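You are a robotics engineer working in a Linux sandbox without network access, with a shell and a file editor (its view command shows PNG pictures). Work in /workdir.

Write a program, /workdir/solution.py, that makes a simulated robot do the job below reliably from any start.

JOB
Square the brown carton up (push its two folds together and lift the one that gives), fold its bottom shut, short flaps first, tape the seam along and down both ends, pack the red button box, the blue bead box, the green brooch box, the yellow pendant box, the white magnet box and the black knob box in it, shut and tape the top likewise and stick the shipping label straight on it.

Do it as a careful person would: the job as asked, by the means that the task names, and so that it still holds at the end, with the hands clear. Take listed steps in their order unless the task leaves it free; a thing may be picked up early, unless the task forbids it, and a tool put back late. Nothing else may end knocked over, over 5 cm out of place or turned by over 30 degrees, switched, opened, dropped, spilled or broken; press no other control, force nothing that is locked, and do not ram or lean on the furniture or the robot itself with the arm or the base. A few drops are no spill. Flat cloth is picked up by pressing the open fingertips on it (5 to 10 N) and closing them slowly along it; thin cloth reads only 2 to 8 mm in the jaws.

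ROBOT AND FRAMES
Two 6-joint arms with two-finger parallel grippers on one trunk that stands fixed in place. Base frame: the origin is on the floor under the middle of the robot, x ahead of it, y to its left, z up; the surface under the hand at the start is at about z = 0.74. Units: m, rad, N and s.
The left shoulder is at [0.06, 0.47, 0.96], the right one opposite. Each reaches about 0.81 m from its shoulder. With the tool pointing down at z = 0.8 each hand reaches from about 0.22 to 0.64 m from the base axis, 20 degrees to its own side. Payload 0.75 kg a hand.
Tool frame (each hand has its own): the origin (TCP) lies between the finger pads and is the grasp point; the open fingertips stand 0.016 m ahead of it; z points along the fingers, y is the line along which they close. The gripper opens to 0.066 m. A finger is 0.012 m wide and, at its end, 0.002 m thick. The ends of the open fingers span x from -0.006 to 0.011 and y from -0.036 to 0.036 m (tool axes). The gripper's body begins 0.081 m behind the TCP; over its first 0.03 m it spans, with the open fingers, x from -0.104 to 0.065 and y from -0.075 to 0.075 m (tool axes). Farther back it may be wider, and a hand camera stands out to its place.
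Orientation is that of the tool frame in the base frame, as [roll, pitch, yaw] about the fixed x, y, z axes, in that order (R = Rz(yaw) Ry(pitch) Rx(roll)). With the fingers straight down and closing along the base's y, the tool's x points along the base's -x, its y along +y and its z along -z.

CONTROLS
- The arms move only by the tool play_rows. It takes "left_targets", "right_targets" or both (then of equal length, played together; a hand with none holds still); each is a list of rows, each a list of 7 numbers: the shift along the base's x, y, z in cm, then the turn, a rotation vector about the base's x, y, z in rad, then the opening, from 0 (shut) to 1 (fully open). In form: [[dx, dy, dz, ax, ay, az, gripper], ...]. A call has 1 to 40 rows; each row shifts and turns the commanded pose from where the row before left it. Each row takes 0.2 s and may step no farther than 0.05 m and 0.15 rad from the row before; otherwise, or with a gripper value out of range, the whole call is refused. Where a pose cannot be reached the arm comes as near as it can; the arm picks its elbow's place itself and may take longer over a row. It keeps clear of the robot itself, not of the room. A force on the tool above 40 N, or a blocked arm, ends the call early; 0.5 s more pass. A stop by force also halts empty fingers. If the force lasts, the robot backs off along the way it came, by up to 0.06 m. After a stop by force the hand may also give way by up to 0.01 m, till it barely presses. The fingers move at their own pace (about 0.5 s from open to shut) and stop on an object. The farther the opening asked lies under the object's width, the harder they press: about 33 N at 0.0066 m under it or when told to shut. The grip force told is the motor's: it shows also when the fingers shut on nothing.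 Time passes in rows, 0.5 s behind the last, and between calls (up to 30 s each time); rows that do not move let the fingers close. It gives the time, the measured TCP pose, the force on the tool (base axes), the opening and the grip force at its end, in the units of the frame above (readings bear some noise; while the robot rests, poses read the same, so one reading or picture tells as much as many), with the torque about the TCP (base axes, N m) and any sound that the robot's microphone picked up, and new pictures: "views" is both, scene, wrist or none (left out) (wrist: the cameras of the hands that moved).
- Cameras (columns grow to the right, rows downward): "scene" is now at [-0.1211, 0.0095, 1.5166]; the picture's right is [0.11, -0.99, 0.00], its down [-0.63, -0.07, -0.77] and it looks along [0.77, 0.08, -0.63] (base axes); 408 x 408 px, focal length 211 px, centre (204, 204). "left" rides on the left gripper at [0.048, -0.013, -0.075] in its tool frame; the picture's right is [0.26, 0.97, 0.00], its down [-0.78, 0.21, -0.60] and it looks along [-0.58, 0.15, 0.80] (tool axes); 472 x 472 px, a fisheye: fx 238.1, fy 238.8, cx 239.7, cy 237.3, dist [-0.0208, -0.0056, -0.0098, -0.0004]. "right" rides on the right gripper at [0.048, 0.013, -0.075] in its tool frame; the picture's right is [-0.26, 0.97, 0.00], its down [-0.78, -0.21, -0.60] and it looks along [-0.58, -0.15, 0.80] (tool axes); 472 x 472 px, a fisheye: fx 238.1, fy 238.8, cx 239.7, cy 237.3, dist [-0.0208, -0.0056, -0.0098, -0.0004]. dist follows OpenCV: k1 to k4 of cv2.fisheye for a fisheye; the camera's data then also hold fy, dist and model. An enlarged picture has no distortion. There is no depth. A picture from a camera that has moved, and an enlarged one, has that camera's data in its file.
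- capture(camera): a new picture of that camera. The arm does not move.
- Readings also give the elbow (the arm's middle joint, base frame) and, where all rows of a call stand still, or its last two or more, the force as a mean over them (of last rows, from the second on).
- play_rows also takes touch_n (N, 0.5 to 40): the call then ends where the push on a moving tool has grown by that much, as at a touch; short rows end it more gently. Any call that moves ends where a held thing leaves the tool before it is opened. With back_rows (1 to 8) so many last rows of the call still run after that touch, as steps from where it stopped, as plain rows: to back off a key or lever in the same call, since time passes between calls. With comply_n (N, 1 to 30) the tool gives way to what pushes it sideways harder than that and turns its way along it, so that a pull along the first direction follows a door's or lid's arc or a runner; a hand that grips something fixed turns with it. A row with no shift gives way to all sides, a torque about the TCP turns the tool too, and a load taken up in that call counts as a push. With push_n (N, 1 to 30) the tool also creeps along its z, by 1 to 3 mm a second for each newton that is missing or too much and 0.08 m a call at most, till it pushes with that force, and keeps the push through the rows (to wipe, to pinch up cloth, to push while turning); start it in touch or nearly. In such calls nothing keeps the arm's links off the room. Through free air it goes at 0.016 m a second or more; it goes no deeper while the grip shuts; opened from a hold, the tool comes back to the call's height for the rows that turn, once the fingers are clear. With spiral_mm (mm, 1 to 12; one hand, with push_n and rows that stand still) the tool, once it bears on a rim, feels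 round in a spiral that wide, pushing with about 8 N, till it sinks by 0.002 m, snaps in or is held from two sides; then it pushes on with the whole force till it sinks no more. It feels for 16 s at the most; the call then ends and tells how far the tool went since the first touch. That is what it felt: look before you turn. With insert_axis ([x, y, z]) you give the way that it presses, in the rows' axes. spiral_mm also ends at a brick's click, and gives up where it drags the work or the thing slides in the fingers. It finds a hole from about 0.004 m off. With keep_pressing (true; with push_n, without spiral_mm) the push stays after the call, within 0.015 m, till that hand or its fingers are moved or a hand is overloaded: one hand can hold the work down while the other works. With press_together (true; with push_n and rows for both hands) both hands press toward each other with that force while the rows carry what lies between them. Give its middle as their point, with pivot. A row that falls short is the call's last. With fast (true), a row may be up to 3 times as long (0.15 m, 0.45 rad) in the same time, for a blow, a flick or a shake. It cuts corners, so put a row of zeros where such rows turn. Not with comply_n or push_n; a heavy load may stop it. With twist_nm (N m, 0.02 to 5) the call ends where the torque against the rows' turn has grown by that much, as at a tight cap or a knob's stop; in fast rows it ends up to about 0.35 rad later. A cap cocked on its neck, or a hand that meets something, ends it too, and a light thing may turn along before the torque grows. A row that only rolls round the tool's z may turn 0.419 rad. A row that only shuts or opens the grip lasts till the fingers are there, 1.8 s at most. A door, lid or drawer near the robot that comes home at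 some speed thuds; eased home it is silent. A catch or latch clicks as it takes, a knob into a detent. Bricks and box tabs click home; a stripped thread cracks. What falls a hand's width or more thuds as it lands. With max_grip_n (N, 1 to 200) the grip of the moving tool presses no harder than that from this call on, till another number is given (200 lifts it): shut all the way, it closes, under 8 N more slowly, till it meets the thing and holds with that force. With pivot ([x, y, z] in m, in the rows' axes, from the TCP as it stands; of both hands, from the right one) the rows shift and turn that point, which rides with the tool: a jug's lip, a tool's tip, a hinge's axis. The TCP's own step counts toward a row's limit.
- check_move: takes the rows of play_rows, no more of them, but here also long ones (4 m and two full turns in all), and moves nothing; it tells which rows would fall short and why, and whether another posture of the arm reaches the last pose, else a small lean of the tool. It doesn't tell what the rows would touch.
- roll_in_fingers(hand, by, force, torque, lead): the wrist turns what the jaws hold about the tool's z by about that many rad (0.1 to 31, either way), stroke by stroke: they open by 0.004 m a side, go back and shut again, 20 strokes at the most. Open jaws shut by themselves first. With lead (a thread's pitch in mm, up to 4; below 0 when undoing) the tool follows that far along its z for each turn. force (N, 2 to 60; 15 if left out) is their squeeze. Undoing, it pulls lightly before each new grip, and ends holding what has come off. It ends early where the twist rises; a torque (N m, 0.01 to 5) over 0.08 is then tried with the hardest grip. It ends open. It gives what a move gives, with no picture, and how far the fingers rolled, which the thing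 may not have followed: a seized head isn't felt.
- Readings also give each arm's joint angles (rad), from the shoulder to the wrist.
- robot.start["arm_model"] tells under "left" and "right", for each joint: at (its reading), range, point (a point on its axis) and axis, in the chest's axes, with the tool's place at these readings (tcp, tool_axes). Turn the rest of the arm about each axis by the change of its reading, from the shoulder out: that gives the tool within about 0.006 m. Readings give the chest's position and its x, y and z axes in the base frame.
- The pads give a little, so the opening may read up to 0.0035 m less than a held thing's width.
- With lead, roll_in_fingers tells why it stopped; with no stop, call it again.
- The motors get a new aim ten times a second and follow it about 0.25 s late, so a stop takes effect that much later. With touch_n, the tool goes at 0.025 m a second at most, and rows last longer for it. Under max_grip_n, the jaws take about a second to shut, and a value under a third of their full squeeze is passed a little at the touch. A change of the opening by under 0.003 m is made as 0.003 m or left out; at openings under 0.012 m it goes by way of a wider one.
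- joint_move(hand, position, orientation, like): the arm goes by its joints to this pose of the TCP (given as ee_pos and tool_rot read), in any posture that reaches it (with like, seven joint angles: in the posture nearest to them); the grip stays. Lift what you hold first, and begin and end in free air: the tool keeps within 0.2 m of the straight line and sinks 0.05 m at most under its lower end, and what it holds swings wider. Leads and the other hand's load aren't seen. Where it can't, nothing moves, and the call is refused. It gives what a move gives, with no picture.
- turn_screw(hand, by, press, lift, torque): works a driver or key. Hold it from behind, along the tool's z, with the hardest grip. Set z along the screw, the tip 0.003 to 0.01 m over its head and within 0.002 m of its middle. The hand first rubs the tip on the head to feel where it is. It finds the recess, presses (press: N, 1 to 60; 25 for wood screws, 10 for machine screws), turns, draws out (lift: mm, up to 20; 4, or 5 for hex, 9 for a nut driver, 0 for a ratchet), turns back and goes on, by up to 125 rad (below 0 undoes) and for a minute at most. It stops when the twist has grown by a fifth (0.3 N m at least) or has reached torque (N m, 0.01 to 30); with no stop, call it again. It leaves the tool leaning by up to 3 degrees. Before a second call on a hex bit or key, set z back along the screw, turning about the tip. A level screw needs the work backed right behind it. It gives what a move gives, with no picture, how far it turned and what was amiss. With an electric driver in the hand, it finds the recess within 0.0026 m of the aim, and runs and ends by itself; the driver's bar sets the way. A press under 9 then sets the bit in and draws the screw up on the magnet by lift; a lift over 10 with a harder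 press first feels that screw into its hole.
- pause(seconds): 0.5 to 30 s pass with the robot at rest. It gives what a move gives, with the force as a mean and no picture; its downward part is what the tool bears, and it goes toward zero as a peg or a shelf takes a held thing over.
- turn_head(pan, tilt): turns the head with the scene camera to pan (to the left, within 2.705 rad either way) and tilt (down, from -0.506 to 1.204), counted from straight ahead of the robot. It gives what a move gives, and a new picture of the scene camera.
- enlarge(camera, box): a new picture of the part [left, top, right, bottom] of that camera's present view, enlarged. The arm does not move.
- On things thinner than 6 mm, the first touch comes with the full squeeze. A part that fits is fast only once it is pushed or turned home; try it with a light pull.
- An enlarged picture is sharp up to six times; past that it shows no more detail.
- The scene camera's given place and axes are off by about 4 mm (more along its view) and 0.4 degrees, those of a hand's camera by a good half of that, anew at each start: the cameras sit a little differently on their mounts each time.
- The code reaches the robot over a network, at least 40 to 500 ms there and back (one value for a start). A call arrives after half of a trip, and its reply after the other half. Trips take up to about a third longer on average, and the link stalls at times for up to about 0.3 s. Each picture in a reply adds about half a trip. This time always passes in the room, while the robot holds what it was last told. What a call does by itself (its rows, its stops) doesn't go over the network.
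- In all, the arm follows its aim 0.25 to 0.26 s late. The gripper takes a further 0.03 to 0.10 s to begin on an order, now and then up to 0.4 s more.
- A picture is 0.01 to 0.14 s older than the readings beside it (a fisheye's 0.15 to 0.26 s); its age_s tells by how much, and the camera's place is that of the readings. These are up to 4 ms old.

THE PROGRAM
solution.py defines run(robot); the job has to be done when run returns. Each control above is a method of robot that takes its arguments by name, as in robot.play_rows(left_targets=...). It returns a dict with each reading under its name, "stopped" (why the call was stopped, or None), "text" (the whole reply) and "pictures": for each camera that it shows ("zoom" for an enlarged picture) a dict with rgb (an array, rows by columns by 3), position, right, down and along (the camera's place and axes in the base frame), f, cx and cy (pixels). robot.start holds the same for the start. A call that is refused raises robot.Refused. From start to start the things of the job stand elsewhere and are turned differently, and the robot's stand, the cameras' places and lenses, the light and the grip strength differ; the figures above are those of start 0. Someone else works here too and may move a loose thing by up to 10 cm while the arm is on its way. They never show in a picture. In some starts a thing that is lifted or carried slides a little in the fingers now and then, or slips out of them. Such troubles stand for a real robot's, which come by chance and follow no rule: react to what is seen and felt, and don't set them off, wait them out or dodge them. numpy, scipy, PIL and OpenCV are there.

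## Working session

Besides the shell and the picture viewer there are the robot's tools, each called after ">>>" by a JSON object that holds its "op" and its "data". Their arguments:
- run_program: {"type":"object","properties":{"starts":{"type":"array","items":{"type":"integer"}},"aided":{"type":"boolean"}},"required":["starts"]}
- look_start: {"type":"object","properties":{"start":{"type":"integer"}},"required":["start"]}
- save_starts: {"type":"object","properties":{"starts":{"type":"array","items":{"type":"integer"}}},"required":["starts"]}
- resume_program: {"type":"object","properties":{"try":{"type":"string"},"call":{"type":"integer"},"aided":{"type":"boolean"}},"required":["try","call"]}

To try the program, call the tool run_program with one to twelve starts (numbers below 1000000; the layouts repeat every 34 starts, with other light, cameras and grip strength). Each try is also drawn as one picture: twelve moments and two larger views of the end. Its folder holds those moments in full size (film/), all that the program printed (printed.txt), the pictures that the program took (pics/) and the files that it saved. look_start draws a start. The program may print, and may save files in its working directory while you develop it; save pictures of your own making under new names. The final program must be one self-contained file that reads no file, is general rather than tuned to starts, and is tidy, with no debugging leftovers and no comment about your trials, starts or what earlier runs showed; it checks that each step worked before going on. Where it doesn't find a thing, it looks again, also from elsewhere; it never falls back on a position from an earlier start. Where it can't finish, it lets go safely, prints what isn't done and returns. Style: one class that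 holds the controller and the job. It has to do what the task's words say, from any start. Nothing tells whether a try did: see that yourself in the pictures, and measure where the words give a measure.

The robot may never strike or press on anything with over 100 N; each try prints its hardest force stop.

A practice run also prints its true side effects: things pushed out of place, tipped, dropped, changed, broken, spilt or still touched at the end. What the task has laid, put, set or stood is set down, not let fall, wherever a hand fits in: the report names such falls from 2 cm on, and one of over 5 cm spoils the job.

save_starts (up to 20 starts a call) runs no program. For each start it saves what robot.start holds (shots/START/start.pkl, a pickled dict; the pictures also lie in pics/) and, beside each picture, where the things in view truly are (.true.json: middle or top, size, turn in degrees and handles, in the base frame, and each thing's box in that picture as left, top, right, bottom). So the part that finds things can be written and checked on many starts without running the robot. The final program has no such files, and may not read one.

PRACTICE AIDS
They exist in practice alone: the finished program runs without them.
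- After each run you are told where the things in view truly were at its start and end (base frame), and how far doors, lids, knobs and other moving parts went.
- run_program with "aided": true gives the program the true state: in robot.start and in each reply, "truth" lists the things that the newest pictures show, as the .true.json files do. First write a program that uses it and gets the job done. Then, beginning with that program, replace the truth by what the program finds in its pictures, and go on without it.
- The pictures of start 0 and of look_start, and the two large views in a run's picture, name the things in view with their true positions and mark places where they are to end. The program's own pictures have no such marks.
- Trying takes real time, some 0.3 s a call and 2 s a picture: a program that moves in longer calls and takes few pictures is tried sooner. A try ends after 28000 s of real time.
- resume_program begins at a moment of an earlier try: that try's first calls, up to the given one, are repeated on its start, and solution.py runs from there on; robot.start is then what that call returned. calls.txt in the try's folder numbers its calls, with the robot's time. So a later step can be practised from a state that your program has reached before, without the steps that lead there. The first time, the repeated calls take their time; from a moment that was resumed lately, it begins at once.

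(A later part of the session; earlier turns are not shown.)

```bash
cd /workdir && wc -l src/*.py dev/*.py && cat mk.sh && cat src/a_base.py
```

```text
   273 src/a_base.py
   155 src/b_calib.py
   164 src/c_vision.py
   240 src/d_ctl.py
   558 src/f_job.py
     0 src/z_tail.py
    30 dev/body.py
    17 dev/cal.py
    75 dev/calib.py
     8 dev/dv.py
    19 dev/e1.py
    19 dev/e10.py
     4 dev/e11.py
    29 dev/e12.py
    16 dev/e13.py
     7 dev/e14.py
    17 dev/e15.py
    29 dev/e16.py
     8 dev/e17.py
    18 dev/e18.py
    13 dev/e19.py
    19 dev/e2.py
    15 dev/e20.py
    27 dev/e21.py
    24 dev/e22.py
    10 dev/e23.py
    29 dev/e24.py
    14 dev/e25.py
    12 dev/e26.py
     6 dev/e27.py
    13 dev/e28.py
     2 dev/e29.py
    27 dev/e3.py
     7 dev/e30.py
    18 dev/e31.py
    17 dev/e32.py
    10 dev/e33.py
     8 dev/e34.py
    21 dev/e35.py
    15 dev/e4.py
    18 dev/e5.py
    34 dev/e6.py
    31 dev/e7.py
     8 dev/e8.py
    19 dev/e9.py
    23 dev/ev.py
    30 dev/fitcal.py
   191 dev/fold.py
    14 dev/fr.py
    25 dev/fr2.py
    13 dev/gv.py
    28 dev/k2.py
    17 dev/k3.py
    18 dev/k4.py
    14 dev/k5.py
    14 dev/kin.py
    10 dev/lg.py
   189 dev/lib.py
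    16 dev/mkposes.py
    39 dev/mock.py
    61 dev/mock2.py
     1 dev/poses.py
    16 dev/rect.py
    39 dev/selposes.py
    67 dev/sq.py
     5 dev/sub.py
    15 dev/tcal.py
     7 dev/tcal2.py
    21 dev/vis.py
   154 dev/wrap.py
    10 dev/x1.py
    24 dev/x2.py
  3164 total
#!/bin/bash
# ./mk.sh "LAST=3; RESUME='066_start4'; FIRST=2"   -> dev build ; ./mk.sh final -> real program
cd /workdir
if [ "$1" = final ]; then cat src/*.py > solution.py; else cat src/*.py dev/wrap.py > solution.py; echo "$1" >> solution.py; shift; for f in "$@"; do cat $f >> solution.py; done; fi
python3 -m py_compile solution.py
"""Squares up a flat carton, tapes its bottom, packs six boxes, tapes its top and labels it.

Lengths are in metres, joint angles in radians and all other angles in degrees.
A waypoint is (position, axes, opening), where None keeps what the hand has.
A block is (centre, axes, half sizes); things and arms are modelled as lists of blocks.
The carton's length lies along u, at the heading phi; v is level and points to the right of u.
"""
from contextlib import suppress
from itertools import islice, product
from types import SimpleNamespace

import cv2
import numpy as np
from scipy.ndimage import map_coordinates
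from scipy.spatial.transform import Rotation

LEFT, RIGHT = 'left', 'right'
SIDE = {LEFT: 1, RIGHT: -1}
UP = np.array([0.0, 0.0, 1.0])

TABLE, BOARD, FEEDER = 0.74, 0.752, 0.827
LENGTH, WIDTH, HEIGHT, FLAP, CARD = 0.21, 0.15, 0.096, 0.075, 0.004
LYING, INVERTED, UPRIGHT = 'lying', 'inverted', 'upright'
RIM = {INVERTED: 0.912, UPRIGHT: 0.839}
TAPING_HEADING = 150
NEAR_FLAP, LEFT_FLAP, FAR_FLAP, RIGHT_FLAP = range(4)
BOXES = ('red button box', 'blue bead box', 'green brooch box',
         'yellow pendant box', 'white magnet box', 'black knob box')
BOX_HALF = np.array([0.026, 0.026, 0.017])
LABEL_HALF = np.array([0.057, 0.038, 0.0003])
# Places on the tape gun: x runs toward its nose and z up, as it lies on its board.
GUN_GRIP = np.array([-0.038, -0.017, -0.009])
GUN_ROLL = np.array([0.035, 0.0075, 0.0])
GUN_ROLLER = np.array([0.141, -0.051, 0.0])
GUN_HALF_HEIGHT = 0.029
# How far the fingers lean toward the gun's nose, for the arm to reach all of the seam.
GUN_LEAN = {INVERTED: 26, UPRIGHT: 32}


# ---------------------------------------------------------------- geometry

def vec(*parts):
    return np.array(parts, float)


def norm(a):
    return np.linalg.norm(a, axis=-1)


def unit(a):
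    return a / (norm(a)[..., None] + 1e-12)


def sin(angle):
    return np.sin(np.radians(angle))


def cos(angle):
    return np.cos(np.radians(angle))


def wrap(angle, period=360):
    return (angle + period / 2) % period - period / 2


def rot_y(angle):
    c, s = cos(angle), sin(angle)
    return np.array([[c, 0, s], [0, 1, 0], [-s, 0, c]])


def rot_z(angle):
    c, s = cos(angle), sin(angle)
    return np.array([[c, -s, 0], [s, c, 0], [0, 0, 1]])


def turn_of(matrix):
    return Rotation.from_matrix(matrix).as_rotvec()


def turned(rotation_vector):
    return Rotation.from_rotvec(rotation_vector).as_matrix()


def level_axes(phi):
    return vec(cos(phi), sin(phi), 0), vec(sin(phi), -cos(phi), 0)


def aim(heading, lean, roll=0):
    """Axes of a tool whose fingers lean from straight down toward a heading."""
    return rot_z(heading) @ rot_y(180 - lean) @ rot_z(roll)


def tip(point, axes, opening):
    """Waypoint that puts the middle of the fingertips at a point."""
    return point - 0.016 * axes[:, 2], axes, opening


def tip_corner(point, axes):
    """Waypoint that puts the leading corners of the open fingertips at a point."""
    return point - axes @ vec(-0.006, 0, 0.016), axes, 0.8


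def listed(left, right):
    """The hands that have a waypoint or a list of them, each with a list."""
    return {hand: route if isinstance(route, list) else [route]
            for hand, route in ((LEFT, left), (RIGHT, right)) if route is not None}


def block(low, high):
    low, high = vec(*low), vec(*high)
    return (low + high) / 2, np.eye(3), np.abs(high - low) / 2


def placed(blocks, origin, axes):
    return [(origin + axes @ centre, axes @ own, half) for centre, own, half in blocks]


def stacked(blocks):
    return [np.array(part) for part in zip(*blocks)]


def skin(blocks, spacing=0.025):
    """Points spread over blocks."""
    points = []
    for centre, axes, half in blocks:
        steps = [np.linspace(-h, h, int(2 * h / spacing) + 2) for h in half]
        points.append(centre + np.stack(np.meshgrid(*steps), -1).reshape(-1, 3) @ axes.T)
    return np.vstack(points)


def clearance(points, blocks):
    centres, axes, halves = stacked(blocks)
    local = (points[None] - centres[:, None]) @ axes
    return norm(np.maximum(np.abs(local) - halves[:, None], 0)).min()


# ---------------------------------------------------------------- the things

ROOM = [block((0.25, -0.9, 0.6), (1.0, 0.9, TABLE)),
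        block((-0.2, -0.7, 0.6), (0.18, 0.7, 0.83)),
        block((0.68, -0.3, TABLE), (0.8, 0.35, 1.0))]


def changed(thing, **changes):
    return SimpleNamespace(**{**vars(thing), **changes})


def carton_blocks(carton):
    """The four walls, the four flaps of the end that is worked on, and those of the other end."""
    u, v = level_axes(carton.phi)
    if carton.stance == LYING:
        across, end, height = UP, -v, TABLE + CARD + WIDTH / 2 * sin(carton.theta)
    else:
        across, end, height = v, UP, RIM[carton.stance] - HEIGHT / 2
    middle = carton.centre + height * UP
    slant = sin(carton.theta) * across - cos(carton.theta) * u
    facing = cos(carton.theta) * across + sin(carton.theta) * u
    sides = [(-WIDTH / 2 * slant, u, -across), (LENGTH / 2 * u, slant, facing),
             (WIDTH / 2 * slant, u, across), (-LENGTH / 2 * u, slant, -facing)]
    blocks = [(middle + place + CARD / 2 * out, np.c_[along, end, out],
               vec(WIDTH if i % 2 else LENGTH, HEIGHT, CARD) / 2)
              for i, (place, along, out) in enumerate(sides)]
    for way, angles in ((end, carton.flaps), (-end, [90 * (carton.stance == UPRIGHT)] * 4)):
        for i, ((place, along, out), angle) in enumerate(zip(sides, angles)):
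            hinge = middle + place + CARD / 2 * out + (HEIGHT / 2 - i % 2 * CARD) * way
            reach, face = cos(angle) * way - sin(angle) * out, cos(angle) * out + sin(angle) * way
            blocks.append((hinge + FLAP / 2 * reach, np.c_[along, reach, face],
                           vec(WIDTH - 0.01 if i % 2 else LENGTH - 0.006, FLAP, CARD) / 2))
    return blocks


def box_blocks(box):
    return [(box.centre, rot_z(box.phi), BOX_HALF)]


def label_blocks(label):
    return [(label.centre, rot_z(label.phi), LABEL_HALF)]


def feeder_blocks(label):
    body = block((-0.033, -0.06, BOARD - FEEDER), (0.087, 0.06, -0.001))
    return placed([body], label.centre, rot_z(label.phi))


def gun_blocks(origin, axes):
    """The handle, the roll and the nose."""
    return placed([block((-0.1535, -0.028, -0.016), (-0.024, -0.006, 0.016)),
                   *[(GUN_ROLL, rot_z(a), vec(0.051, 0.021, GUN_HALF_HEIGHT)) for a in (0, 45, 90, 135)],
                   block((0.09, -0.063, -0.029), (0.153, -0.02, 0.029))], origin, axes)


# ---------------------------------------------------------------- the arms

JOINT_LOW = vec(-3.054, -1.815, 0.035, -3.054, -1.8326, -3.054)
JOINT_HIGH = vec(3.054, 1.2217, 3.1067, 3.054, 2.199, 3.054)
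UPPER_ARM, FOREARM, HAND = vec(0.0596, 0, 0.3), 0.3, 0.2
HAND_BLOCKS = [block((-0.028, -0.078, -0.1), (0.028, 0.078, -0.075)),
               block((0.028, -0.025, -0.095), (0.065, 0.025, -0.07)),
               block((-0.118, -0.026, -0.14), (-0.065, 0.026, -0.093)),
               block((-0.065, -0.015, -0.14), (0, 0.015, -0.11)),
               block((-0.03, -0.03, -0.2), (0.03, 0.03, -0.1))]


def linkage(arm, q):
    """The tool's position and axes, the elbow, the wrist and the forearm's axes."""
    a = np.degrees(q) * vec(-arm.side, 1, 1, -arm.side, 1, -arm.side)
    upper = rot_z(a[0]) @ rot_y(a[1])
    elbow = arm.shoulder + upper @ UPPER_ARM
    fore = upper @ rot_y(a[2]) @ rot_z(a[3])
    wrist = elbow + FOREARM * fore[:, 2]
    tool = fore @ rot_y(a[4]) @ rot_z(a[5])
    return wrist + HAND * tool[:, 2], tool, elbow, wrist, fore


def forward(arm, q):
    return linkage(arm, q)[:2]


def inverse(arm, position, axes, near=None):
    """Joint angles of a pose, those closest to `near` if it is given; None if out of reach."""
    wrist = position - HAND * axes[:, 2] - arm.shoulder
    upper, crook = norm(UPPER_ARM), np.arctan2(UPPER_ARM[0], UPPER_ARM[2])
    stretch = (wrist @ wrist - upper ** 2 - FOREARM ** 2) / (2 * upper * FOREARM)
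    if abs(stretch) > 1:
        return None
    bend, pan = np.arccos(stretch), np.arctan2(wrist[1], wrist[0])
    pitch = np.arctan2(norm(wrist[:2]), wrist[2]) - np.arctan2(FOREARM * np.sin(bend), upper + FOREARM * stretch)
    m = (rot_z(np.degrees(pan)) @ rot_y(np.degrees(pitch + bend))).T @ axes
    q = vec(-arm.side * pan, pitch - crook, bend + crook, -arm.side * np.arctan2(m[1, 2], m[0, 2]),
            np.arccos(np.clip(m[2, 2], -1, 1)), -arm.side * np.arctan2(m[2, 1], -m[2, 0]))
    if near is not None:
        twins = [near + wrap(t - near, 2 * np.pi) for t in (q, q * vec(1, 1, 1, 1, -1, 1) + np.pi * vec(0, 0, 0, 1, 0, 1))]
        q = min(twins, key=lambda t: np.abs(t - near).sum())
    return q


def in_range(q):
    return q is not None and bool(np.all(q > JOINT_LOW) and np.all(q < JOINT_HIGH))


def command_for(arm, q, drift):
    """The pose to order so that the soft joints, last moved the way of `drift`, come to rest at q."""
    _, tool, elbow, wrist, fore = linkage(arm, q)
    level = rot_z(np.degrees(-arm.side * q[0]))[:, 1]
    axles = np.array([0 * UP, level, level, -arm.side * fore[:, 2], fore[:, 1], -arm.side * tool[:, 2]])

    def moment(lever):
        return axles @ vec(-lever[1], lever[0], 0)

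    upper = moment(elbow - arm.shoulder) * vec(0, 1, 0, 0, 0, 0)
    lower = moment(wrist - elbow) * vec(0, 1, 1, 0, 0, 0)
    own = 25.4 * upper + 17.8 * lower + moment(tool @ vec(-0.15, 0, 1.1))
    gun = arm.laden * (upper + lower + moment(tool @ vec(0.04, -0.018, 0.235)))
    friction = vec(3.7, 8.4, 6.2, 2.7, 4.6, 4.2) + vec(0, 1.3, 0.6, 2.7, 0.5, 0) * np.abs(own + 4 * gun)
    sag = vec(0, 2.4, 1.1, 6.6, 2.5, 68) * own + vec(0, 17.3, 8.7, 110, 38, 540) * gun
    return forward(arm, q + (drift * friction - sag) / 1000 - arm.offset)


def hand_blocks(opening):
    """The gripper in its own frame; each finger is three blocks that taper toward the tip."""
    fingers = [block((-wide, s * 0.033 * opening, back), (wide, s * (0.033 * opening + thick), front))
               for s in (1, -1)
               for wide, thick, back, front in ((0.008, 0.006, -0.006, 0.016), (0.017, 0.014, -0.03, -0.006),
                                                (0.027, 0.024, -0.075, -0.03))]
    return HAND_BLOCKS + fingers


def arm_blocks(arm, q, opening, load=()):
    position, tool, elbow, wrist, fore = linkage(arm, q)
    forearm = ((elbow + wrist) / 2, fore, vec(0.025, 0.04, FOREARM / 2 + 0.025))
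    return placed(hand_blocks(opening) + list(load), position, tool) + [forearm]
```

```bash
cd /workdir && cat src/b_calib.py src/c_vision.py
```

```text
# ---------------------------------------------------------------- cameras

def as_view(picture):
    """A picture with its camera: the axes' columns are the picture's right, down and along."""
    return SimpleNamespace(
        rgb=np.ascontiguousarray(picture['rgb']), position=np.array(picture['position']),
        axes=np.c_[picture['right'], picture['down'], picture['along']],
        focal=vec(picture['f'], picture.get('fy', picture['f'])),
        centre=vec(picture['cx'], picture['cy']) - 0.5,
        fisheye=picture['dist'] if picture.get('model') == 'fisheye' else None)


def project(view, points):
    """Pixel places of points, and whether the picture covers them."""
    local = (points - view.position) @ view.axes
    if view.fisheye is None:
        flat = local[..., :2] / np.maximum(local[..., 2:], 1e-6)
    else:
        radius = norm(local[..., :2])[..., None] + 1e-12
        angle = np.arctan2(radius, local[..., 2:])
        flat = local[..., :2] / radius * angle * np.polyval([*view.fisheye[::-1], 1], angle ** 2)
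    pixels = view.centre + view.focal * flat
    inside = (pixels > 1).all(-1) & (pixels < np.array(view.rgb.shape[1::-1]) - 2).all(-1)
    return pixels, inside & (local[..., 2] > 0.55 * norm(local))


# ---------------------------------------------------------------- calibration
# The errors sought are the scene camera's shift and turn and, for each arm, six joint offsets,
# the shift of its shoulder and the shift and turn of its camera. They are found by making the
# hand cameras agree with the scene camera on where the marks on the table and its things lie.

ERROR_SPREAD = np.r_[[0.005] * 3, [0.007] * 3, np.tile(np.r_[
    [0.015, 0.01, 0.01, 0.04, 0.02, 0.02], [0.004, 0.004, 0.0015], [0.002] * 3, [0.004] * 3], 2)]
ARM_ERRORS = {LEFT: slice(6, 21), RIGHT: slice(21, 36)}
# Hand poses that spread the joints widely: x, the left y, the right y, z, heading, lean and roll.
SURVEY_POSES = [(0.29, 0.21, -0.11, 0.93, -120, -20, -90), (0.46, 0.18, -0.18, 0.93, -20, -20, -80),
                (0.49, 0.33, -0.12, 0.93, -90, 50, 140), (0.37, 0.36, -0.26, 0.97, -50, 60, 140),
                (0.30, 0.20, -0.12, 0.94, -80, 40, -100), (0.44, 0.25, -0.15, 0.95, -150, 50, -100),
                (0.49, 0.24, -0.14, 0.95, 50, 60, -140), (0.46, 0.21, -0.09, 0.94, 10, 60, -130)]
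MAP_STEP, MAP_CORNER, MAP_SHAPE, PATCH = 0.00125, vec(0.68, 0.6), (352, 960), 14


def true_scene_view(view, errors):
    return changed(view, position=view.position + errors[:3], axes=turned(errors[3:6]) @ view.axes)


def true_hand_view(view, errors):
    """The view's `arm` and `q` are the arm as drawn and its joint angles as read."""
    own = errors[ARM_ERRORS[view.hand]]
    (read, read_axes), (position, axes) = forward(view.arm, view.q), forward(view.arm, view.q + own[:6])
    return changed(view, position=position + own[6:9] + axes @ ((view.position - read) @ read_axes + own[9:12]),
                   axes=axes @ turned(own[12:15]) @ read_axes.T @ view.axes)


def map_points(cells, level):
    return np.concatenate([MAP_CORNER - MAP_STEP * cells, np.full((*cells.shape[:-1], 1), level)], -1)


def top_down(view, level):
    """The fine texture of a view laid on a level map, and where the view covers that map steeply."""
    points = map_points(4 * np.indices(np.array(MAP_SHAPE) // 4).transpose(1, 2, 0) + 1.5, level)
    pixels, inside = project(view, points)
    inside &= norm(points - view.position) < 2.2 * (view.position[2] - level)
    pixels, inside = (cv2.resize(part.astype(np.float32), MAP_SHAPE[::-1]) for part in (pixels, inside))
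    image = cv2.remap(view.rgb, pixels, None, cv2.INTER_LINEAR).astype(np.float32)
    return cv2.GaussianBlur(image, (0, 0), 1.3) - cv2.blur(cv2.blur(image, (19, 19)), (19, 19)), inside == 1


def patch_shift(window, patch):
    """How far a patch lies from the middle of a window, or None if it isn't clearly there."""
    score = cv2.matchTemplate(window, patch, cv2.TM_CCOEFF_NORMED)
    a, b = np.unravel_index(score.argmax(), score.shape)
    if score[a, b] < 0.72 or min(a, b) == 0 or max(a, b) == len(score) - 1:
        return None
    before, after = vec(score[a - 1, b], score[a, b - 1]), vec(score[a + 1, b], score[a, b + 1])
    sharpness = 2 * score[a, b] - before - after
    if sharpness.min() < 0.01:
        return None
    return vec(a, b) - len(score) // 2 + (after - before) / (2 * sharpness)


def match_marks(tiles, hand_views, errors, reach):
    """Marks as rays of the scene camera with their levels, and their sightings by the hands."""
    rays, levels, sightings = [], [], []
    for level, count in ((0.746, 700), (BOARD + 2 * BOX_HALF[2], 200), (FEEDER, 200)):
        mosaic, covered = np.zeros((*MAP_SHAPE, 3), np.float32), np.zeros(MAP_SHAPE, np.uint8)
        for tile in tiles:
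            image, inside = top_down(true_scene_view(tile, errors), level)
            inside = cv2.erode(inside.astype(np.uint8), np.ones((9, 9))) > 0
            mosaic[inside], covered[inside] = image[inside], 1
        covered = cv2.erode(np.pad(covered[1:-1, 1:-1], 1), np.ones((2 * PATCH + 3,) * 2))
        marks = cv2.goodFeaturesToTrack(mosaic.mean(2), count, 0.0005, 12, mask=covered, blockSize=11)
        marks = marks[:, 0, ::-1].astype(int)
        for j, view in enumerate(true_hand_view(view, errors) for view in hand_views):
            image, inside = top_down(view, level)
            image = np.pad(image, ((reach, reach), (reach, reach), (0, 0)))
            for i, (r, c) in enumerate(marks - PATCH):
                if inside[r + PATCH, c + PATCH]:
                    size, span = 2 * PATCH + 1, 2 * (PATCH + reach) + 1
                    shift = patch_shift(image[r:r + span, c:c + span], mosaic[r:r + size, c:c + size])
                    if shift is not None:
                        ray = (map_points(marks[i] + shift, level) - view.position) @ view.axes
                        sightings.append((len(rays) + i, j, *ray))
        rays += list((map_points(marks, level) - tiles[0].position - errors[:3]) @ turned(errors[3:6]))
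        levels += [level] * len(marks)
    return np.array(rays), np.array(levels), np.array(sightings).reshape(-1, 5)


def adjust_errors(tiles, hand_views, errors, reach, tolerances):
    """Robust least squares over the errors and the marks' heights; also counts each view's good marks."""
    rays, levels, sightings = match_marks(tiles, hand_views, errors, reach)
    mark, seen_in = sightings[:, :2].astype(int).T
    heights, low = levels.copy(), levels < BOARD

    def misses(errors, heights):
        views = [true_hand_view(view, errors) for view in hand_views]
        hand_rays = np.einsum('nij,nj->ni', np.array([view.axes for view in views])[seen_in], sightings[:, 2:])
        hits = [origin + ray * ((heights[mark] - origin[..., 2]) / ray[:, 2])[:, None] for origin, ray in (
            (np.array([view.position for view in views])[seen_in], hand_rays),
            (tiles[0].position + errors[:3], rays[mark] @ turned(errors[3:6]).T))]
        return (hits[0] - hits[1])[:, :2]

    for tolerance in tolerances:
        # A low mark lies either on the table or on a board or the flat carton, 12 mm higher.
        expected = levels + low * 0.0058 * np.tanh((heights - levels) / 0.002)
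        height_spread = np.where(low, 1.5 * tolerance, 0.002)
        miss = misses(errors, heights)
        by_error = np.stack([(misses(errors + 1e-5 * e, heights) - miss) / 1e-5 for e in np.eye(len(errors))], -1)
        by_height = (misses(errors, heights + 1e-5) - miss) / 1e-5
        weight = ((1 + (norm(miss) / tolerance) ** 2) * max(0.0015, tolerance / 2)) ** -2
        cross = np.zeros((len(levels), len(errors)))
        np.add.at(cross, mark, np.einsum('n,nij,ni->nj', weight, by_error, by_height))
        firmness = np.bincount(mark, weight * norm(by_height) ** 2, len(levels)) + height_spread ** -2
        pull = (np.bincount(mark, weight * (by_height * miss).sum(1), len(levels))
                + (heights - expected) / height_spread ** 2)
        normal = (np.einsum('n,nij,nik->jk', weight, by_error, by_error) + np.diag(ERROR_SPREAD ** -2)
                  - cross.T @ (cross / firmness[:, None]))
        step = -np.linalg.solve(normal, np.einsum('n,nij,ni->j', weight, by_error, miss)
                                + errors / ERROR_SPREAD ** 2 - cross.T @ (pull / firmness))
        errors, heights = errors + step, heights - (pull + cross @ step) / firmness
    good = norm(misses(errors, heights)) < 0.002
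    return errors, np.bincount(seen_in[good], minlength=len(hand_views))


def find_errors(tiles, hand_views):
    """Match far and wide till the errors settle, then closely."""
    errors = np.zeros(len(ERROR_SPREAD))
    for _ in range(6):
        before = errors
        errors, marks = adjust_errors(tiles, hand_views, errors, 20, (0.02, 0.012, 0.008, 0.005, 0.003))
        if np.abs(errors - before).max() < 0.012 and np.median(marks.reshape(-1, 2), 0).min() > 20:
            break
    return adjust_errors(tiles, hand_views, errors, 6, (0.004, 0.003, 0.002, 0.0015, 0.0015))


# ---------------------------------------------------------------- finding things
# A thing is found by laying the edges of its shape, some blocks and rings, on those of a picture.

DIRECTIONS, FAINT = 12, 0.11
# The twelve edges of a unit block: the axis each runs along and the side of the block it is on.
EDGE_AXES = np.repeat(np.eye(3), 4, 0)
EDGE_SIDES = np.array([np.roll((0, a, b), axis) for axis in range(3) for a, b in product((1, -1), repeat=2)])


def with_edges(view, in_the_way):
    """The view with a map of edge strength for each direction, blank where some blocks hide the picture."""
    clear = np.ones(view.rgb.shape[:2], np.uint8)
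    for part in in_the_way:
        points = skin([part], 0.02)
        points = points[(points - view.position) @ view.axes[:, 2] > 0.01]
        if len(points):
            cv2.fillConvexPoly(clear, cv2.convexHull(project(view, points)[0].astype(np.int32)), 0)
    clear = cv2.erode(clear, np.ones((11, 11)))
    shade = np.log(view.rgb.astype(np.float32) + 25)
    shade = cv2.GaussianBlur(3 * shade - 2 * shade.mean(2, keepdims=True), (0, 0), 1.1)
    down, right = np.gradient(shade, axis=(0, 1))
    rows, columns = np.indices((13, 13)) - 6
    edges = []
    for angle in np.arange(DIRECTIONS + 1) * 180 / DIRECTIONS:
        c, s = float(cos(angle)), float(sin(angle))
        streak = np.exp(-((c * columns + s * rows) / 4.5) ** 2 - ((c * rows - s * columns) / 0.8) ** 2)
        slope = norm(cv2.filter2D(c * down - s * right, -1, streak / streak.sum()))
        strength = slope / (slope + 0.05)
        edges.append((strength - cv2.blur(strength, (25, 25))) * clear)
    return changed(view, edges=np.array(edges), clear=clear)


def seen_from(eye, points, blocks):
    """Which points no block hides."""
    centres, axes, halves = stacked(blocks)
    start = (eye - centres)[:, None] @ axes
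    ray = (points - eye) @ axes + 1e-9
    middle, half = -start / ray, np.abs(np.maximum(halves[:, None] - 0.0007, 0) / ray)
    return ((middle - half).max(2) >= np.minimum((middle + half).min(2), 1)).all(0)


def outline(shape, eye, spacing=0.012):
    """The edges of a shape that can be seen, as the middles and the spans of short pieces."""
    blocks, rings = shape
    centres, axes, halves = stacked(blocks)
    facing = (EDGE_SIDES * ((eye - centres)[:, None] @ axes) > halves[:, None]).any(2)
    middles = (centres[:, None] + (EDGE_SIDES * halves[:, None]) @ axes.transpose(0, 2, 1))[facing]
    spans = ((2 * EDGE_AXES * halves[:, None]) @ axes.transpose(0, 2, 1))[facing]
    counts = np.round(norm(spans) / spacing).astype(int)
    edge = np.repeat(np.arange(len(counts)), counts)
    spans = spans[edge] / counts[edge, None]
    middles = middles[edge] + (np.arange(len(edge)) - (np.cumsum(counts) - (counts + 1) / 2)[edge])[:, None] * spans
    for centre, own, radius in rings:
        angles = np.linspace(0, 360, int(2 * np.pi * radius / spacing) + 9)
        corners = centre + radius * np.c_[cos(angles), sin(angles)] @ own[:, :2].T
        middles, spans = np.r_[middles, (corners[1:] + corners[:-1]) / 2], np.r_[spans, np.diff(corners, axis=0)]
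    seen = seen_from(eye, middles, blocks)
    return middles[seen], spans[seen]


def edge_cells(view, middles, spans):
    """Where pieces of edge lie in the view's edge maps, their spans in pixels and whether they show."""
    pixels, inside = project(view, middles)
    runs = project(view, middles + spans)[0] - pixels
    direction = np.arctan2(runs[..., 1], runs[..., 0]) / np.pi % 1 * DIRECTIONS
    return np.stack([direction, *pixels.T[::-1] * inside]), runs, inside


def match(view, shape):
    """How much speaks for a shape, and the mean edge strength on its outline; edges that coincide count once."""
    cells, runs, inside = edge_cells(view, *outline(shape, view.position))
    shown = inside & (view.clear[tuple(cells[1:].round().astype(int))] > 0)
    cells, runs = cells[:, shown], runs[shown] @ (1, 1j) + 1e-6
    places, lengths = cells[2] + 1j * cells[1], np.abs(runs)
    apart = (places[:, None] - places) / runs
    twins = (np.maximum(1 - np.abs(apart.real), 0) * np.maximum(1 - np.abs(apart.imag) * lengths / 6, 0)
             * (runs[:, None] / runs * lengths / lengths[:, None]).real ** 2)
    weights = np.sqrt(lengths) / twins.sum(1)
    total = weights @ map_coordinates(view.edges, cells, order=1)
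    return total - FAINT * weights.sum(), total / (weights.sum() + 10)


def likely_places(view, thing, shape_of, slack, swing, step):
    """The thing shifted and turned over a grid: its places with their scores, best first and apart."""
    middles, spans = outline(shape_of(thing), view.position, 0.018)
    reach = np.abs(middles - thing.centre)[:, :2].max()
    blur = 1 + int(step * view.focal[0] / norm(middles.mean(0) - view.position))
    edges = np.array([cv2.dilate(layer, np.ones((blur | 1,) * 2)) for layer in view.edges])
    line = np.arange(-int(slack / step), int(slack / step) + 1) * step
    shifts = np.array([(x, y, 0) for x, y in product(line, line)])
    turns = np.linspace(-swing, swing, 2 * int(np.radians(swing) * reach / step) + 1) if swing else [0]
    scores = []
    for turn in turns:
        points = (middles - thing.centre) @ rot_z(turn).T + thing.centre
        direction = edge_cells(view, points, spans @ rot_z(turn).T)[0][0].round().astype(int)
        pixels, inside = project(view, points + shifts[:, None])
        columns, rows = (pixels.T * inside.T + 0.5).astype(int)
        scores.append((edges[direction, rows.T, columns.T] * inside).mean(1))
    turns, scores = np.array(turns)[np.argmax(scores, 0)], np.max(scores, 0)
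    while scores.max() > -1:
        best = scores.argmax()
        yield scores[best], changed(thing, centre=thing.centre + shifts[best], phi=thing.phi + turns[best])
        scores[norm(shifts - shifts[best]) < 0.02] = -1


def climb(score, values, steps):
    """Change one value at a time, in ever smaller steps, as long as the score grows."""
    best = score(values)
    for scale in (1, 1, 0.5, 0.25):
        for change in np.diag(scale * steps)[steps > 0]:
            for sign in (1, -1):
                before = best
                for _ in range(4):
                    trial = score(values + sign * change)
                    if trial <= best:
                        break
                    best, values = trial, values + sign * change
                if best > before:
                    break
    return values


def fit_place(view, thing, shape_of):
    """The thing at the place and heading nearby that fit best, with the `quality` of that fit."""
    def moved(values):
        return changed(thing, centre=thing.centre + vec(*values[:2], 0), phi=thing.phi + values[2])

    thing = moved(climb(lambda values: match(view, shape_of(moved(values)))[0], np.zeros(3), vec(0.002, 0.002, 2)))
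    return changed(thing, quality=match(view, shape_of(thing))[1])


def carton_shape(carton):
    return carton_blocks(carton), []


def fit_carton(view, expected, slack, theta_slack, flap_slack):
    """The carton whose place, squareness and flaps fit best within so much of those expected."""
    def carton(values):
        return changed(expected, centre=vec(*values[:2], 0), phi=values[2], theta=values[3], flaps=list(values[4:]))

    def score(values):
        if (np.abs(values[3:] - (expected.theta, *expected.flaps)) > (theta_slack, *[flap_slack] * 4)).any() or values[3] < 1.9:
            return -np.inf
        return match(view, carton_shape(carton(values)))[0] - 0.03 * np.abs(values[4:] - expected.flaps).sum()

    thetas = [expected.theta] + [theta for theta in range(2, 110, 7) if 5 < abs(theta - expected.theta) < theta_slack]
    step = np.clip(slack / 6, 0.004, 0.008)
    places = sorted((place for theta in thetas for place in islice(likely_places(
        view, changed(expected, theta=theta), carton_shape, slack, min(45, 400 * slack), step), 2)), key=lambda place: -place[0])
    fits = []
    for rough, place in places[:3]:
        if rough > 0.85 * places[0][0] or not fits:
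            values = vec(*place.centre[:2], place.phi, place.theta, *place.flaps)
            values = climb(score, values, vec(0.003, 0.003, 1.5, 2 * (theta_slack > 0), 0, 0, 0, 0))
            if flap_slack:
                for flap, angle in enumerate(expected.flaps):
                    angles = np.arange(angle - flap_slack, min(angle + flap_slack, 92), 3)
                    values = max((values + (a - angle) * np.eye(8)[4 + flap] for a in angles), key=score)
                values = climb(score, values, vec(0.002, 0.002, 1, 2 * (theta_slack > 0), 3, 3, 3, 3))
            fits.append(values)
    found = carton(max(fits, key=score))
    return changed(found, quality=match(view, carton_shape(found))[1])
```

```bash
cd /workdir && cat src/d_ctl.py
```

```text
# ---------------------------------------------------------------- the controller and the job

class CartonPacker:
    """Moves the arms, keeps track of the things and does the job; a step that fails raises RuntimeError."""

    def __init__(self, robot):
        self.robot, self.reading = robot, robot.start
        self.errors = np.zeros(len(ERROR_SPREAD))
        self.drawn = {hand: SimpleNamespace(side=side, shoulder=vec(0.06, 0.47 * side, 0.96))
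                      for hand, side in SIDE.items()}
        self.arms = {hand: changed(arm, offset=np.zeros(6), opening=1.0, laden=False, load=[])
                     for hand, arm in self.drawn.items()}
        for hand in SIDE:
            self.take_over(hand)
        self.heard = ''
        self.head = self.spot = self.packing_spot = self.carton = self.gun = self.held_gun = self.label = None
        self.boxes = {}

    # ------------------------------------------------------------ moving

    def read_joints(self, hand):
        """Joint angles as read; the pose tells them more finely than their own readings do."""
        coarse = np.array(self.reading[hand + '_joint angles'])[[0, 1, 3, 4, 5, 6]]
        axes = Rotation.from_euler('xyz', self.reading[hand + '_tool_rot']).as_matrix()
        fine = inverse(self.drawn[hand], np.array(self.reading[hand + '_ee_pos']), axes, coarse)
        return coarse if fine is None else fine

    def joints(self, hand):
        return self.read_joints(hand) + self.arms[hand].offset

    def pose(self, hand):
        return forward(self.arms[hand], self.joints(hand))

    def width(self, hand):
        return self.reading[hand + '_grip_width']

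    def take_over(self, hand):
        """Go on from where the hand is, as the robot does at the start and after a stop."""
        arm = self.arms[hand]
        arm.q, arm.drift = self.joints(hand), np.zeros(6)
        arm.position, arm.axes = forward(arm, arm.q)
        arm.command = command_for(arm, arm.q, arm.drift)

    def play(self, paths, touching=(), **options):
        """Run a list of (joint angles, opening) for each hand. What a hand in free air is left
        short of its goal is added to its next move; a touching hand keeps pressing instead."""
        paths = self.eased(paths)
        for first in range(0, max(map(len, paths.values())), 40):
            rows = {hand + '_targets': [self.next_row(self.arms[hand], *step) for step in path[first:first + 40]]
                    for hand, path in paths.items()}
            self.reading = self.robot.play_rows(**rows, **options)
            self.heard += ' '.join(line for line in self.reading['text'].split('\n') if 'heard' in line)
            if self.reading['stopped']:
                for hand in paths:
                    self.take_over(hand)
                raise RuntimeError(self.reading['stopped'])
        for hand in paths:
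            arm = self.arms[hand]
            arm.position, arm.axes = forward(arm, arm.q)
            if hand not in touching:
                arm.q = self.joints(hand)
                arm.command = command_for(arm, arm.q, arm.drift)

    def eased(self, paths):
        """The paths with more rows wherever a joint would jump, as it does near a straight wrist."""
        joints = {hand: np.array([self.arms[hand].q] + [q for q, _ in path]) for hand, path in paths.items()}
        parts = 1 + (np.abs(np.diff(np.hstack(list(joints.values())), axis=0)).max(1) / 0.25).astype(int)
        return {hand: [(q, path[i][1]) for i, count in enumerate(parts)
                       for q in np.linspace(*joints[hand][i:i + 2], count + 1)[1:]] for hand, path in paths.items()}

    @staticmethod
    def next_row(arm, q, opening):
        arm.drift = np.clip(arm.drift + (q - arm.q) / 0.002, -1, 1)
        arm.q, arm.opening = q, float(np.clip(opening, 0, 1))
        position, axes = command_for(arm, q, arm.drift)
        shift, turn = position - arm.command[0], turn_of(axes @ arm.command[1].T)
        shift, turn = shift / max(1, norm(shift) / 0.0495), turn / max(1, norm(turn) / 0.148)
        arm.command = arm.command[0] + shift, turned(turn) @ arm.command[1]
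        return [*map(float, 100 * shift), *map(float, turn), arm.opening]

    def move(self, left=None, right=None, step=0.025, turn=0.09, hold=0, touching=(), **options):
        """Move the hands in step along straight lines, each to one waypoint or through a list of them."""
        routes = listed(left, right)
        last = {hand: (arm.position, arm.axes, arm.opening) for hand, arm in self.arms.items()}
        paths = {hand: [(self.arms[hand].q, None)] for hand in routes}
        for i in range(max(map(len, routes.values()))):
            goals = {hand: [old if new is None else new for new, old in zip(route[min(i, len(route) - 1)], last[hand])]
                     for hand, route in routes.items()}
            legs = {hand: (goal[0] - last[hand][0], turn_of(goal[1] @ last[hand][1].T), goal[2] - last[hand][2])
                    for hand, goal in goals.items()}
            count = max(int(max(norm(shift) / step, norm(swing) / turn)) + 1 for shift, swing, _ in legs.values())
            for (hand, (shift, swing, widening)), t in product(legs.items(), np.arange(1, count + 1) / count):
                position, axes, opening = last[hand]
                q = inverse(self.arms[hand], position + t * shift, turned(t * swing) @ axes, paths[hand][-1][0])
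                if not in_range(q):
                    raise RuntimeError(f'the {hand} hand cannot reach {goals[hand][0].round(2)}')
                paths[hand].append((q, opening + t * widening))
            last = goals
        self.play({hand: path[1:] + hold * path[-1:] for hand, path in paths.items()}, touching, **options)

    def push(self, left=None, right=None, step=0.012, **options):
        self.move(left, right, step=step, touching=tuple(SIDE), **options)

    def move_both(self, pairs, **options):
        self.move(*map(list, zip(*pairs)), **options)

    def push_both(self, pairs, **options):
        self.push(*map(list, zip(*pairs)), **options)

    def arrive(self, left=None, right=None, **options):
        """Move through free air, then take up what the hands are left short."""
        self.move(left, right, **options)
        short = {hand: (None, None, None) for hand, goal in ((LEFT, left), (RIGHT, right))
                 if goal is not None and norm(self.pose(hand)[0] - self.arms[hand].position) > 0.002}
        if short:
            self.move(**short, hold=1)

    def grip(self, hand, opening, force=200):
        self.push(**{hand: (None, None, opening)}, hold=2 if opening else 4, max_grip_n=force)

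    def withdraw(self, hand, opening, distance=0.07):
        """Let go and draw back along the fingers."""
        arm = self.arms[hand]
        self.grip(hand, opening)
        self.move(**{hand: (arm.position - distance * arm.axes[:, 2], None, None)})

    def obstacles(self):
        blocks = ROOM + [part for box in self.boxes.values() for part in box_blocks(box)]
        if self.carton:
            blocks += carton_blocks(self.carton)
        if self.label:
            blocks += feeder_blocks(self.label)
        if self.gun and not self.held_gun:
            blocks += gun_blocks(self.gun.centre, rot_z(self.gun.phi))
        return blocks

    def room_at(self, postures, obstacles):
        """How far the arms named are from the things and from the other arm at these joint angles."""
        bodies = {hand: arm_blocks(arm, postures.get(hand, arm.q), arm.opening, arm.load)
                  for hand, arm in self.arms.items()}
        return min(clearance(skin(bodies[hand]), obstacles + bodies[RIGHT if hand == LEFT else LEFT])
                   for hand in postures)

    def joint_line(self, stops):
        """Postures, one for each row, on straight lines between postures."""
        for a, b in zip(stops, stops[1:]):
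            poses = [[forward(self.arms[hand], q) for q in np.linspace(a[hand], b[hand], 9)] for hand in a]
            count = 1 + int(8 * max(max(norm(m[0] - n[0]) / 0.04, norm(turn_of(m[1] @ n[1].T)) / 0.135)
                                    for line in poses for m, n in zip(line, line[1:])))
            for t in np.arange(1, count + 1) / count:
                yield {hand: a[hand] + t * (b[hand] - a[hand]) for hand in a}

    def clear_route(self, first, goals):
        """The most direct of a few routes from postures to waypoints that keeps clear of everything."""
        def postures(poses, lift=0.0, aside=0.0):
            return {hand: inverse(self.arms[hand], pose[0] + vec(0, aside * SIDE[hand], lift), pose[1])
                    for hand, pose in poses.items()}

        starts = {hand: forward(self.arms[hand], q) for hand, q in first.items()}
        final, obstacles = postures(goals), self.obstacles()
        if not all(map(in_range, final.values())):
            raise RuntimeError('a hand cannot reach its place')
        wanted = 0.9 * min(0.025, self.room_at(first, obstacles), self.room_at(final, obstacles))
        detours, routes = [[]], []
        for way in ((0.05,), (0.1,), (0.05, 0.08), (0.16,), (0.12, 0.1)):
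            out, back = postures(starts, *way), postures(goals, *way)
            detours += [[back], [out], [out, back]]
        for detour in detours:
            if all(in_range(q) for stop in detour for q in stop.values()):
                route = list(self.joint_line([first, *detour, final]))
                rooms = np.minimum([self.room_at(stop, obstacles) for stop in route], 0.025)
                if rooms.min() >= max(wanted, 0.012):
                    return route
                routes.append((((0.025 - rooms) ** 2).sum(), route))
        return min(routes, key=lambda entry: entry[0])[1]

    def travel(self, left=None, right=None):
        """Move the hands by their joints and round obstacles, each to a waypoint or through a list of them."""
        routes = listed(left, right)
        stop, paths = {hand: self.arms[hand].q for hand in routes}, {hand: [] for hand in routes}
        for waypoints in zip(*routes.values()):
            for stop in self.clear_route(stop, dict(zip(routes, waypoints))):
                for hand, (_, _, opening) in zip(routes, waypoints):
                    paths[hand].append((stop[hand], self.arms[hand].opening if opening is None else opening))
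        self.play(paths)

    def ease_at(self, hand, position, axes):
        """1 for a pose well away from the joints' ends, full stretch and a straight wrist; down to 0."""
        q = inverse(self.arms[hand], position, axes)
        if not in_range(q):
            return 0
        return min(1, q[4] / 0.35, (q[2] - 0.5) / 0.3, *(q - JOINT_LOW) / 0.15, *(JOINT_HIGH - q) / 0.15)

    def step_aside(self, *hands):
        """Take hands to the sides of the carton, out of the way of the view on it."""
        self.travel(**{hand: (vec(0.38, 0.02 + 0.27 * SIDE[hand], 1.02), aim(-60 * SIDE[hand], 20), None)
                       for hand in hands})

    def park(self, *hands):
        """Take hands off the table, out of the way of the view on all of it."""
        self.travel(**{hand: (vec(0.22, 0.56 * SIDE[hand], 1.03), aim(20 * SIDE[hand], 0), None) for hand in hands})

    # ------------------------------------------------------------ looking

    def scene_view(self, point, radius):
        """An enlarged picture of what lies within a radius of a point."""
        size = len(self.head.rgb)
        half = int(min(radius / norm(point - self.head.position) * self.head.focal[0], size / 2))
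        column, row = np.clip(project(self.head, point)[0], half, size - half).astype(int).tolist()
        reply = self.robot.enlarge(camera='scene', box=[column - half, row - half, column + half, row + half])
        return true_scene_view(as_view(reply['pictures']['zoom']), self.errors)

    def hand_view(self, hand):
        view = as_view(self.robot.capture(camera=hand)['pictures'][hand])
        return true_hand_view(changed(view, hand=hand, arm=self.drawn[hand], q=self.read_joints(hand)), self.errors)

    def calibrate(self):
        self.park(LEFT, RIGHT)
        self.head = as_view(self.robot.turn_head(pan=0, tilt=0.85)['pictures']['scene'])
        hand_views = []
        for rise in (0.0, 0.015):
            tiles = [self.scene_view(vec(0.46, y, TABLE), 0.2) for y in (0.42, 0.14, -0.14, -0.42)]
            for x, left_y, right_y, z, heading, lean, roll in SURVEY_POSES:
                self.travel((vec(x, left_y, z + rise), aim(heading, lean, roll), 1),
                            (vec(x, right_y, z + rise), aim(-heading, lean, -roll), 1))
                self.reading = self.robot.pause(seconds=0.5)
                hand_views += [self.hand_view(hand) for hand in SIDE]
            self.park(LEFT, RIGHT)
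            errors, marks = find_errors(tiles, hand_views)
            if np.all((marks.reshape(-1, 2) >= 15).sum(0) >= 6):
                break
        else:
            raise RuntimeError('the cameras do not agree on the table')
        self.errors = errors
        for hand, arm in self.arms.items():
            own = errors[ARM_ERRORS[hand]]
            arm.offset, arm.shoulder, arm.q = own[:6], arm.shoulder + own[6:9], arm.q + own[:6]
            arm.position, arm.axes = forward(arm, arm.q)
            arm.command = command_for(arm, arm.q, arm.drift)
```

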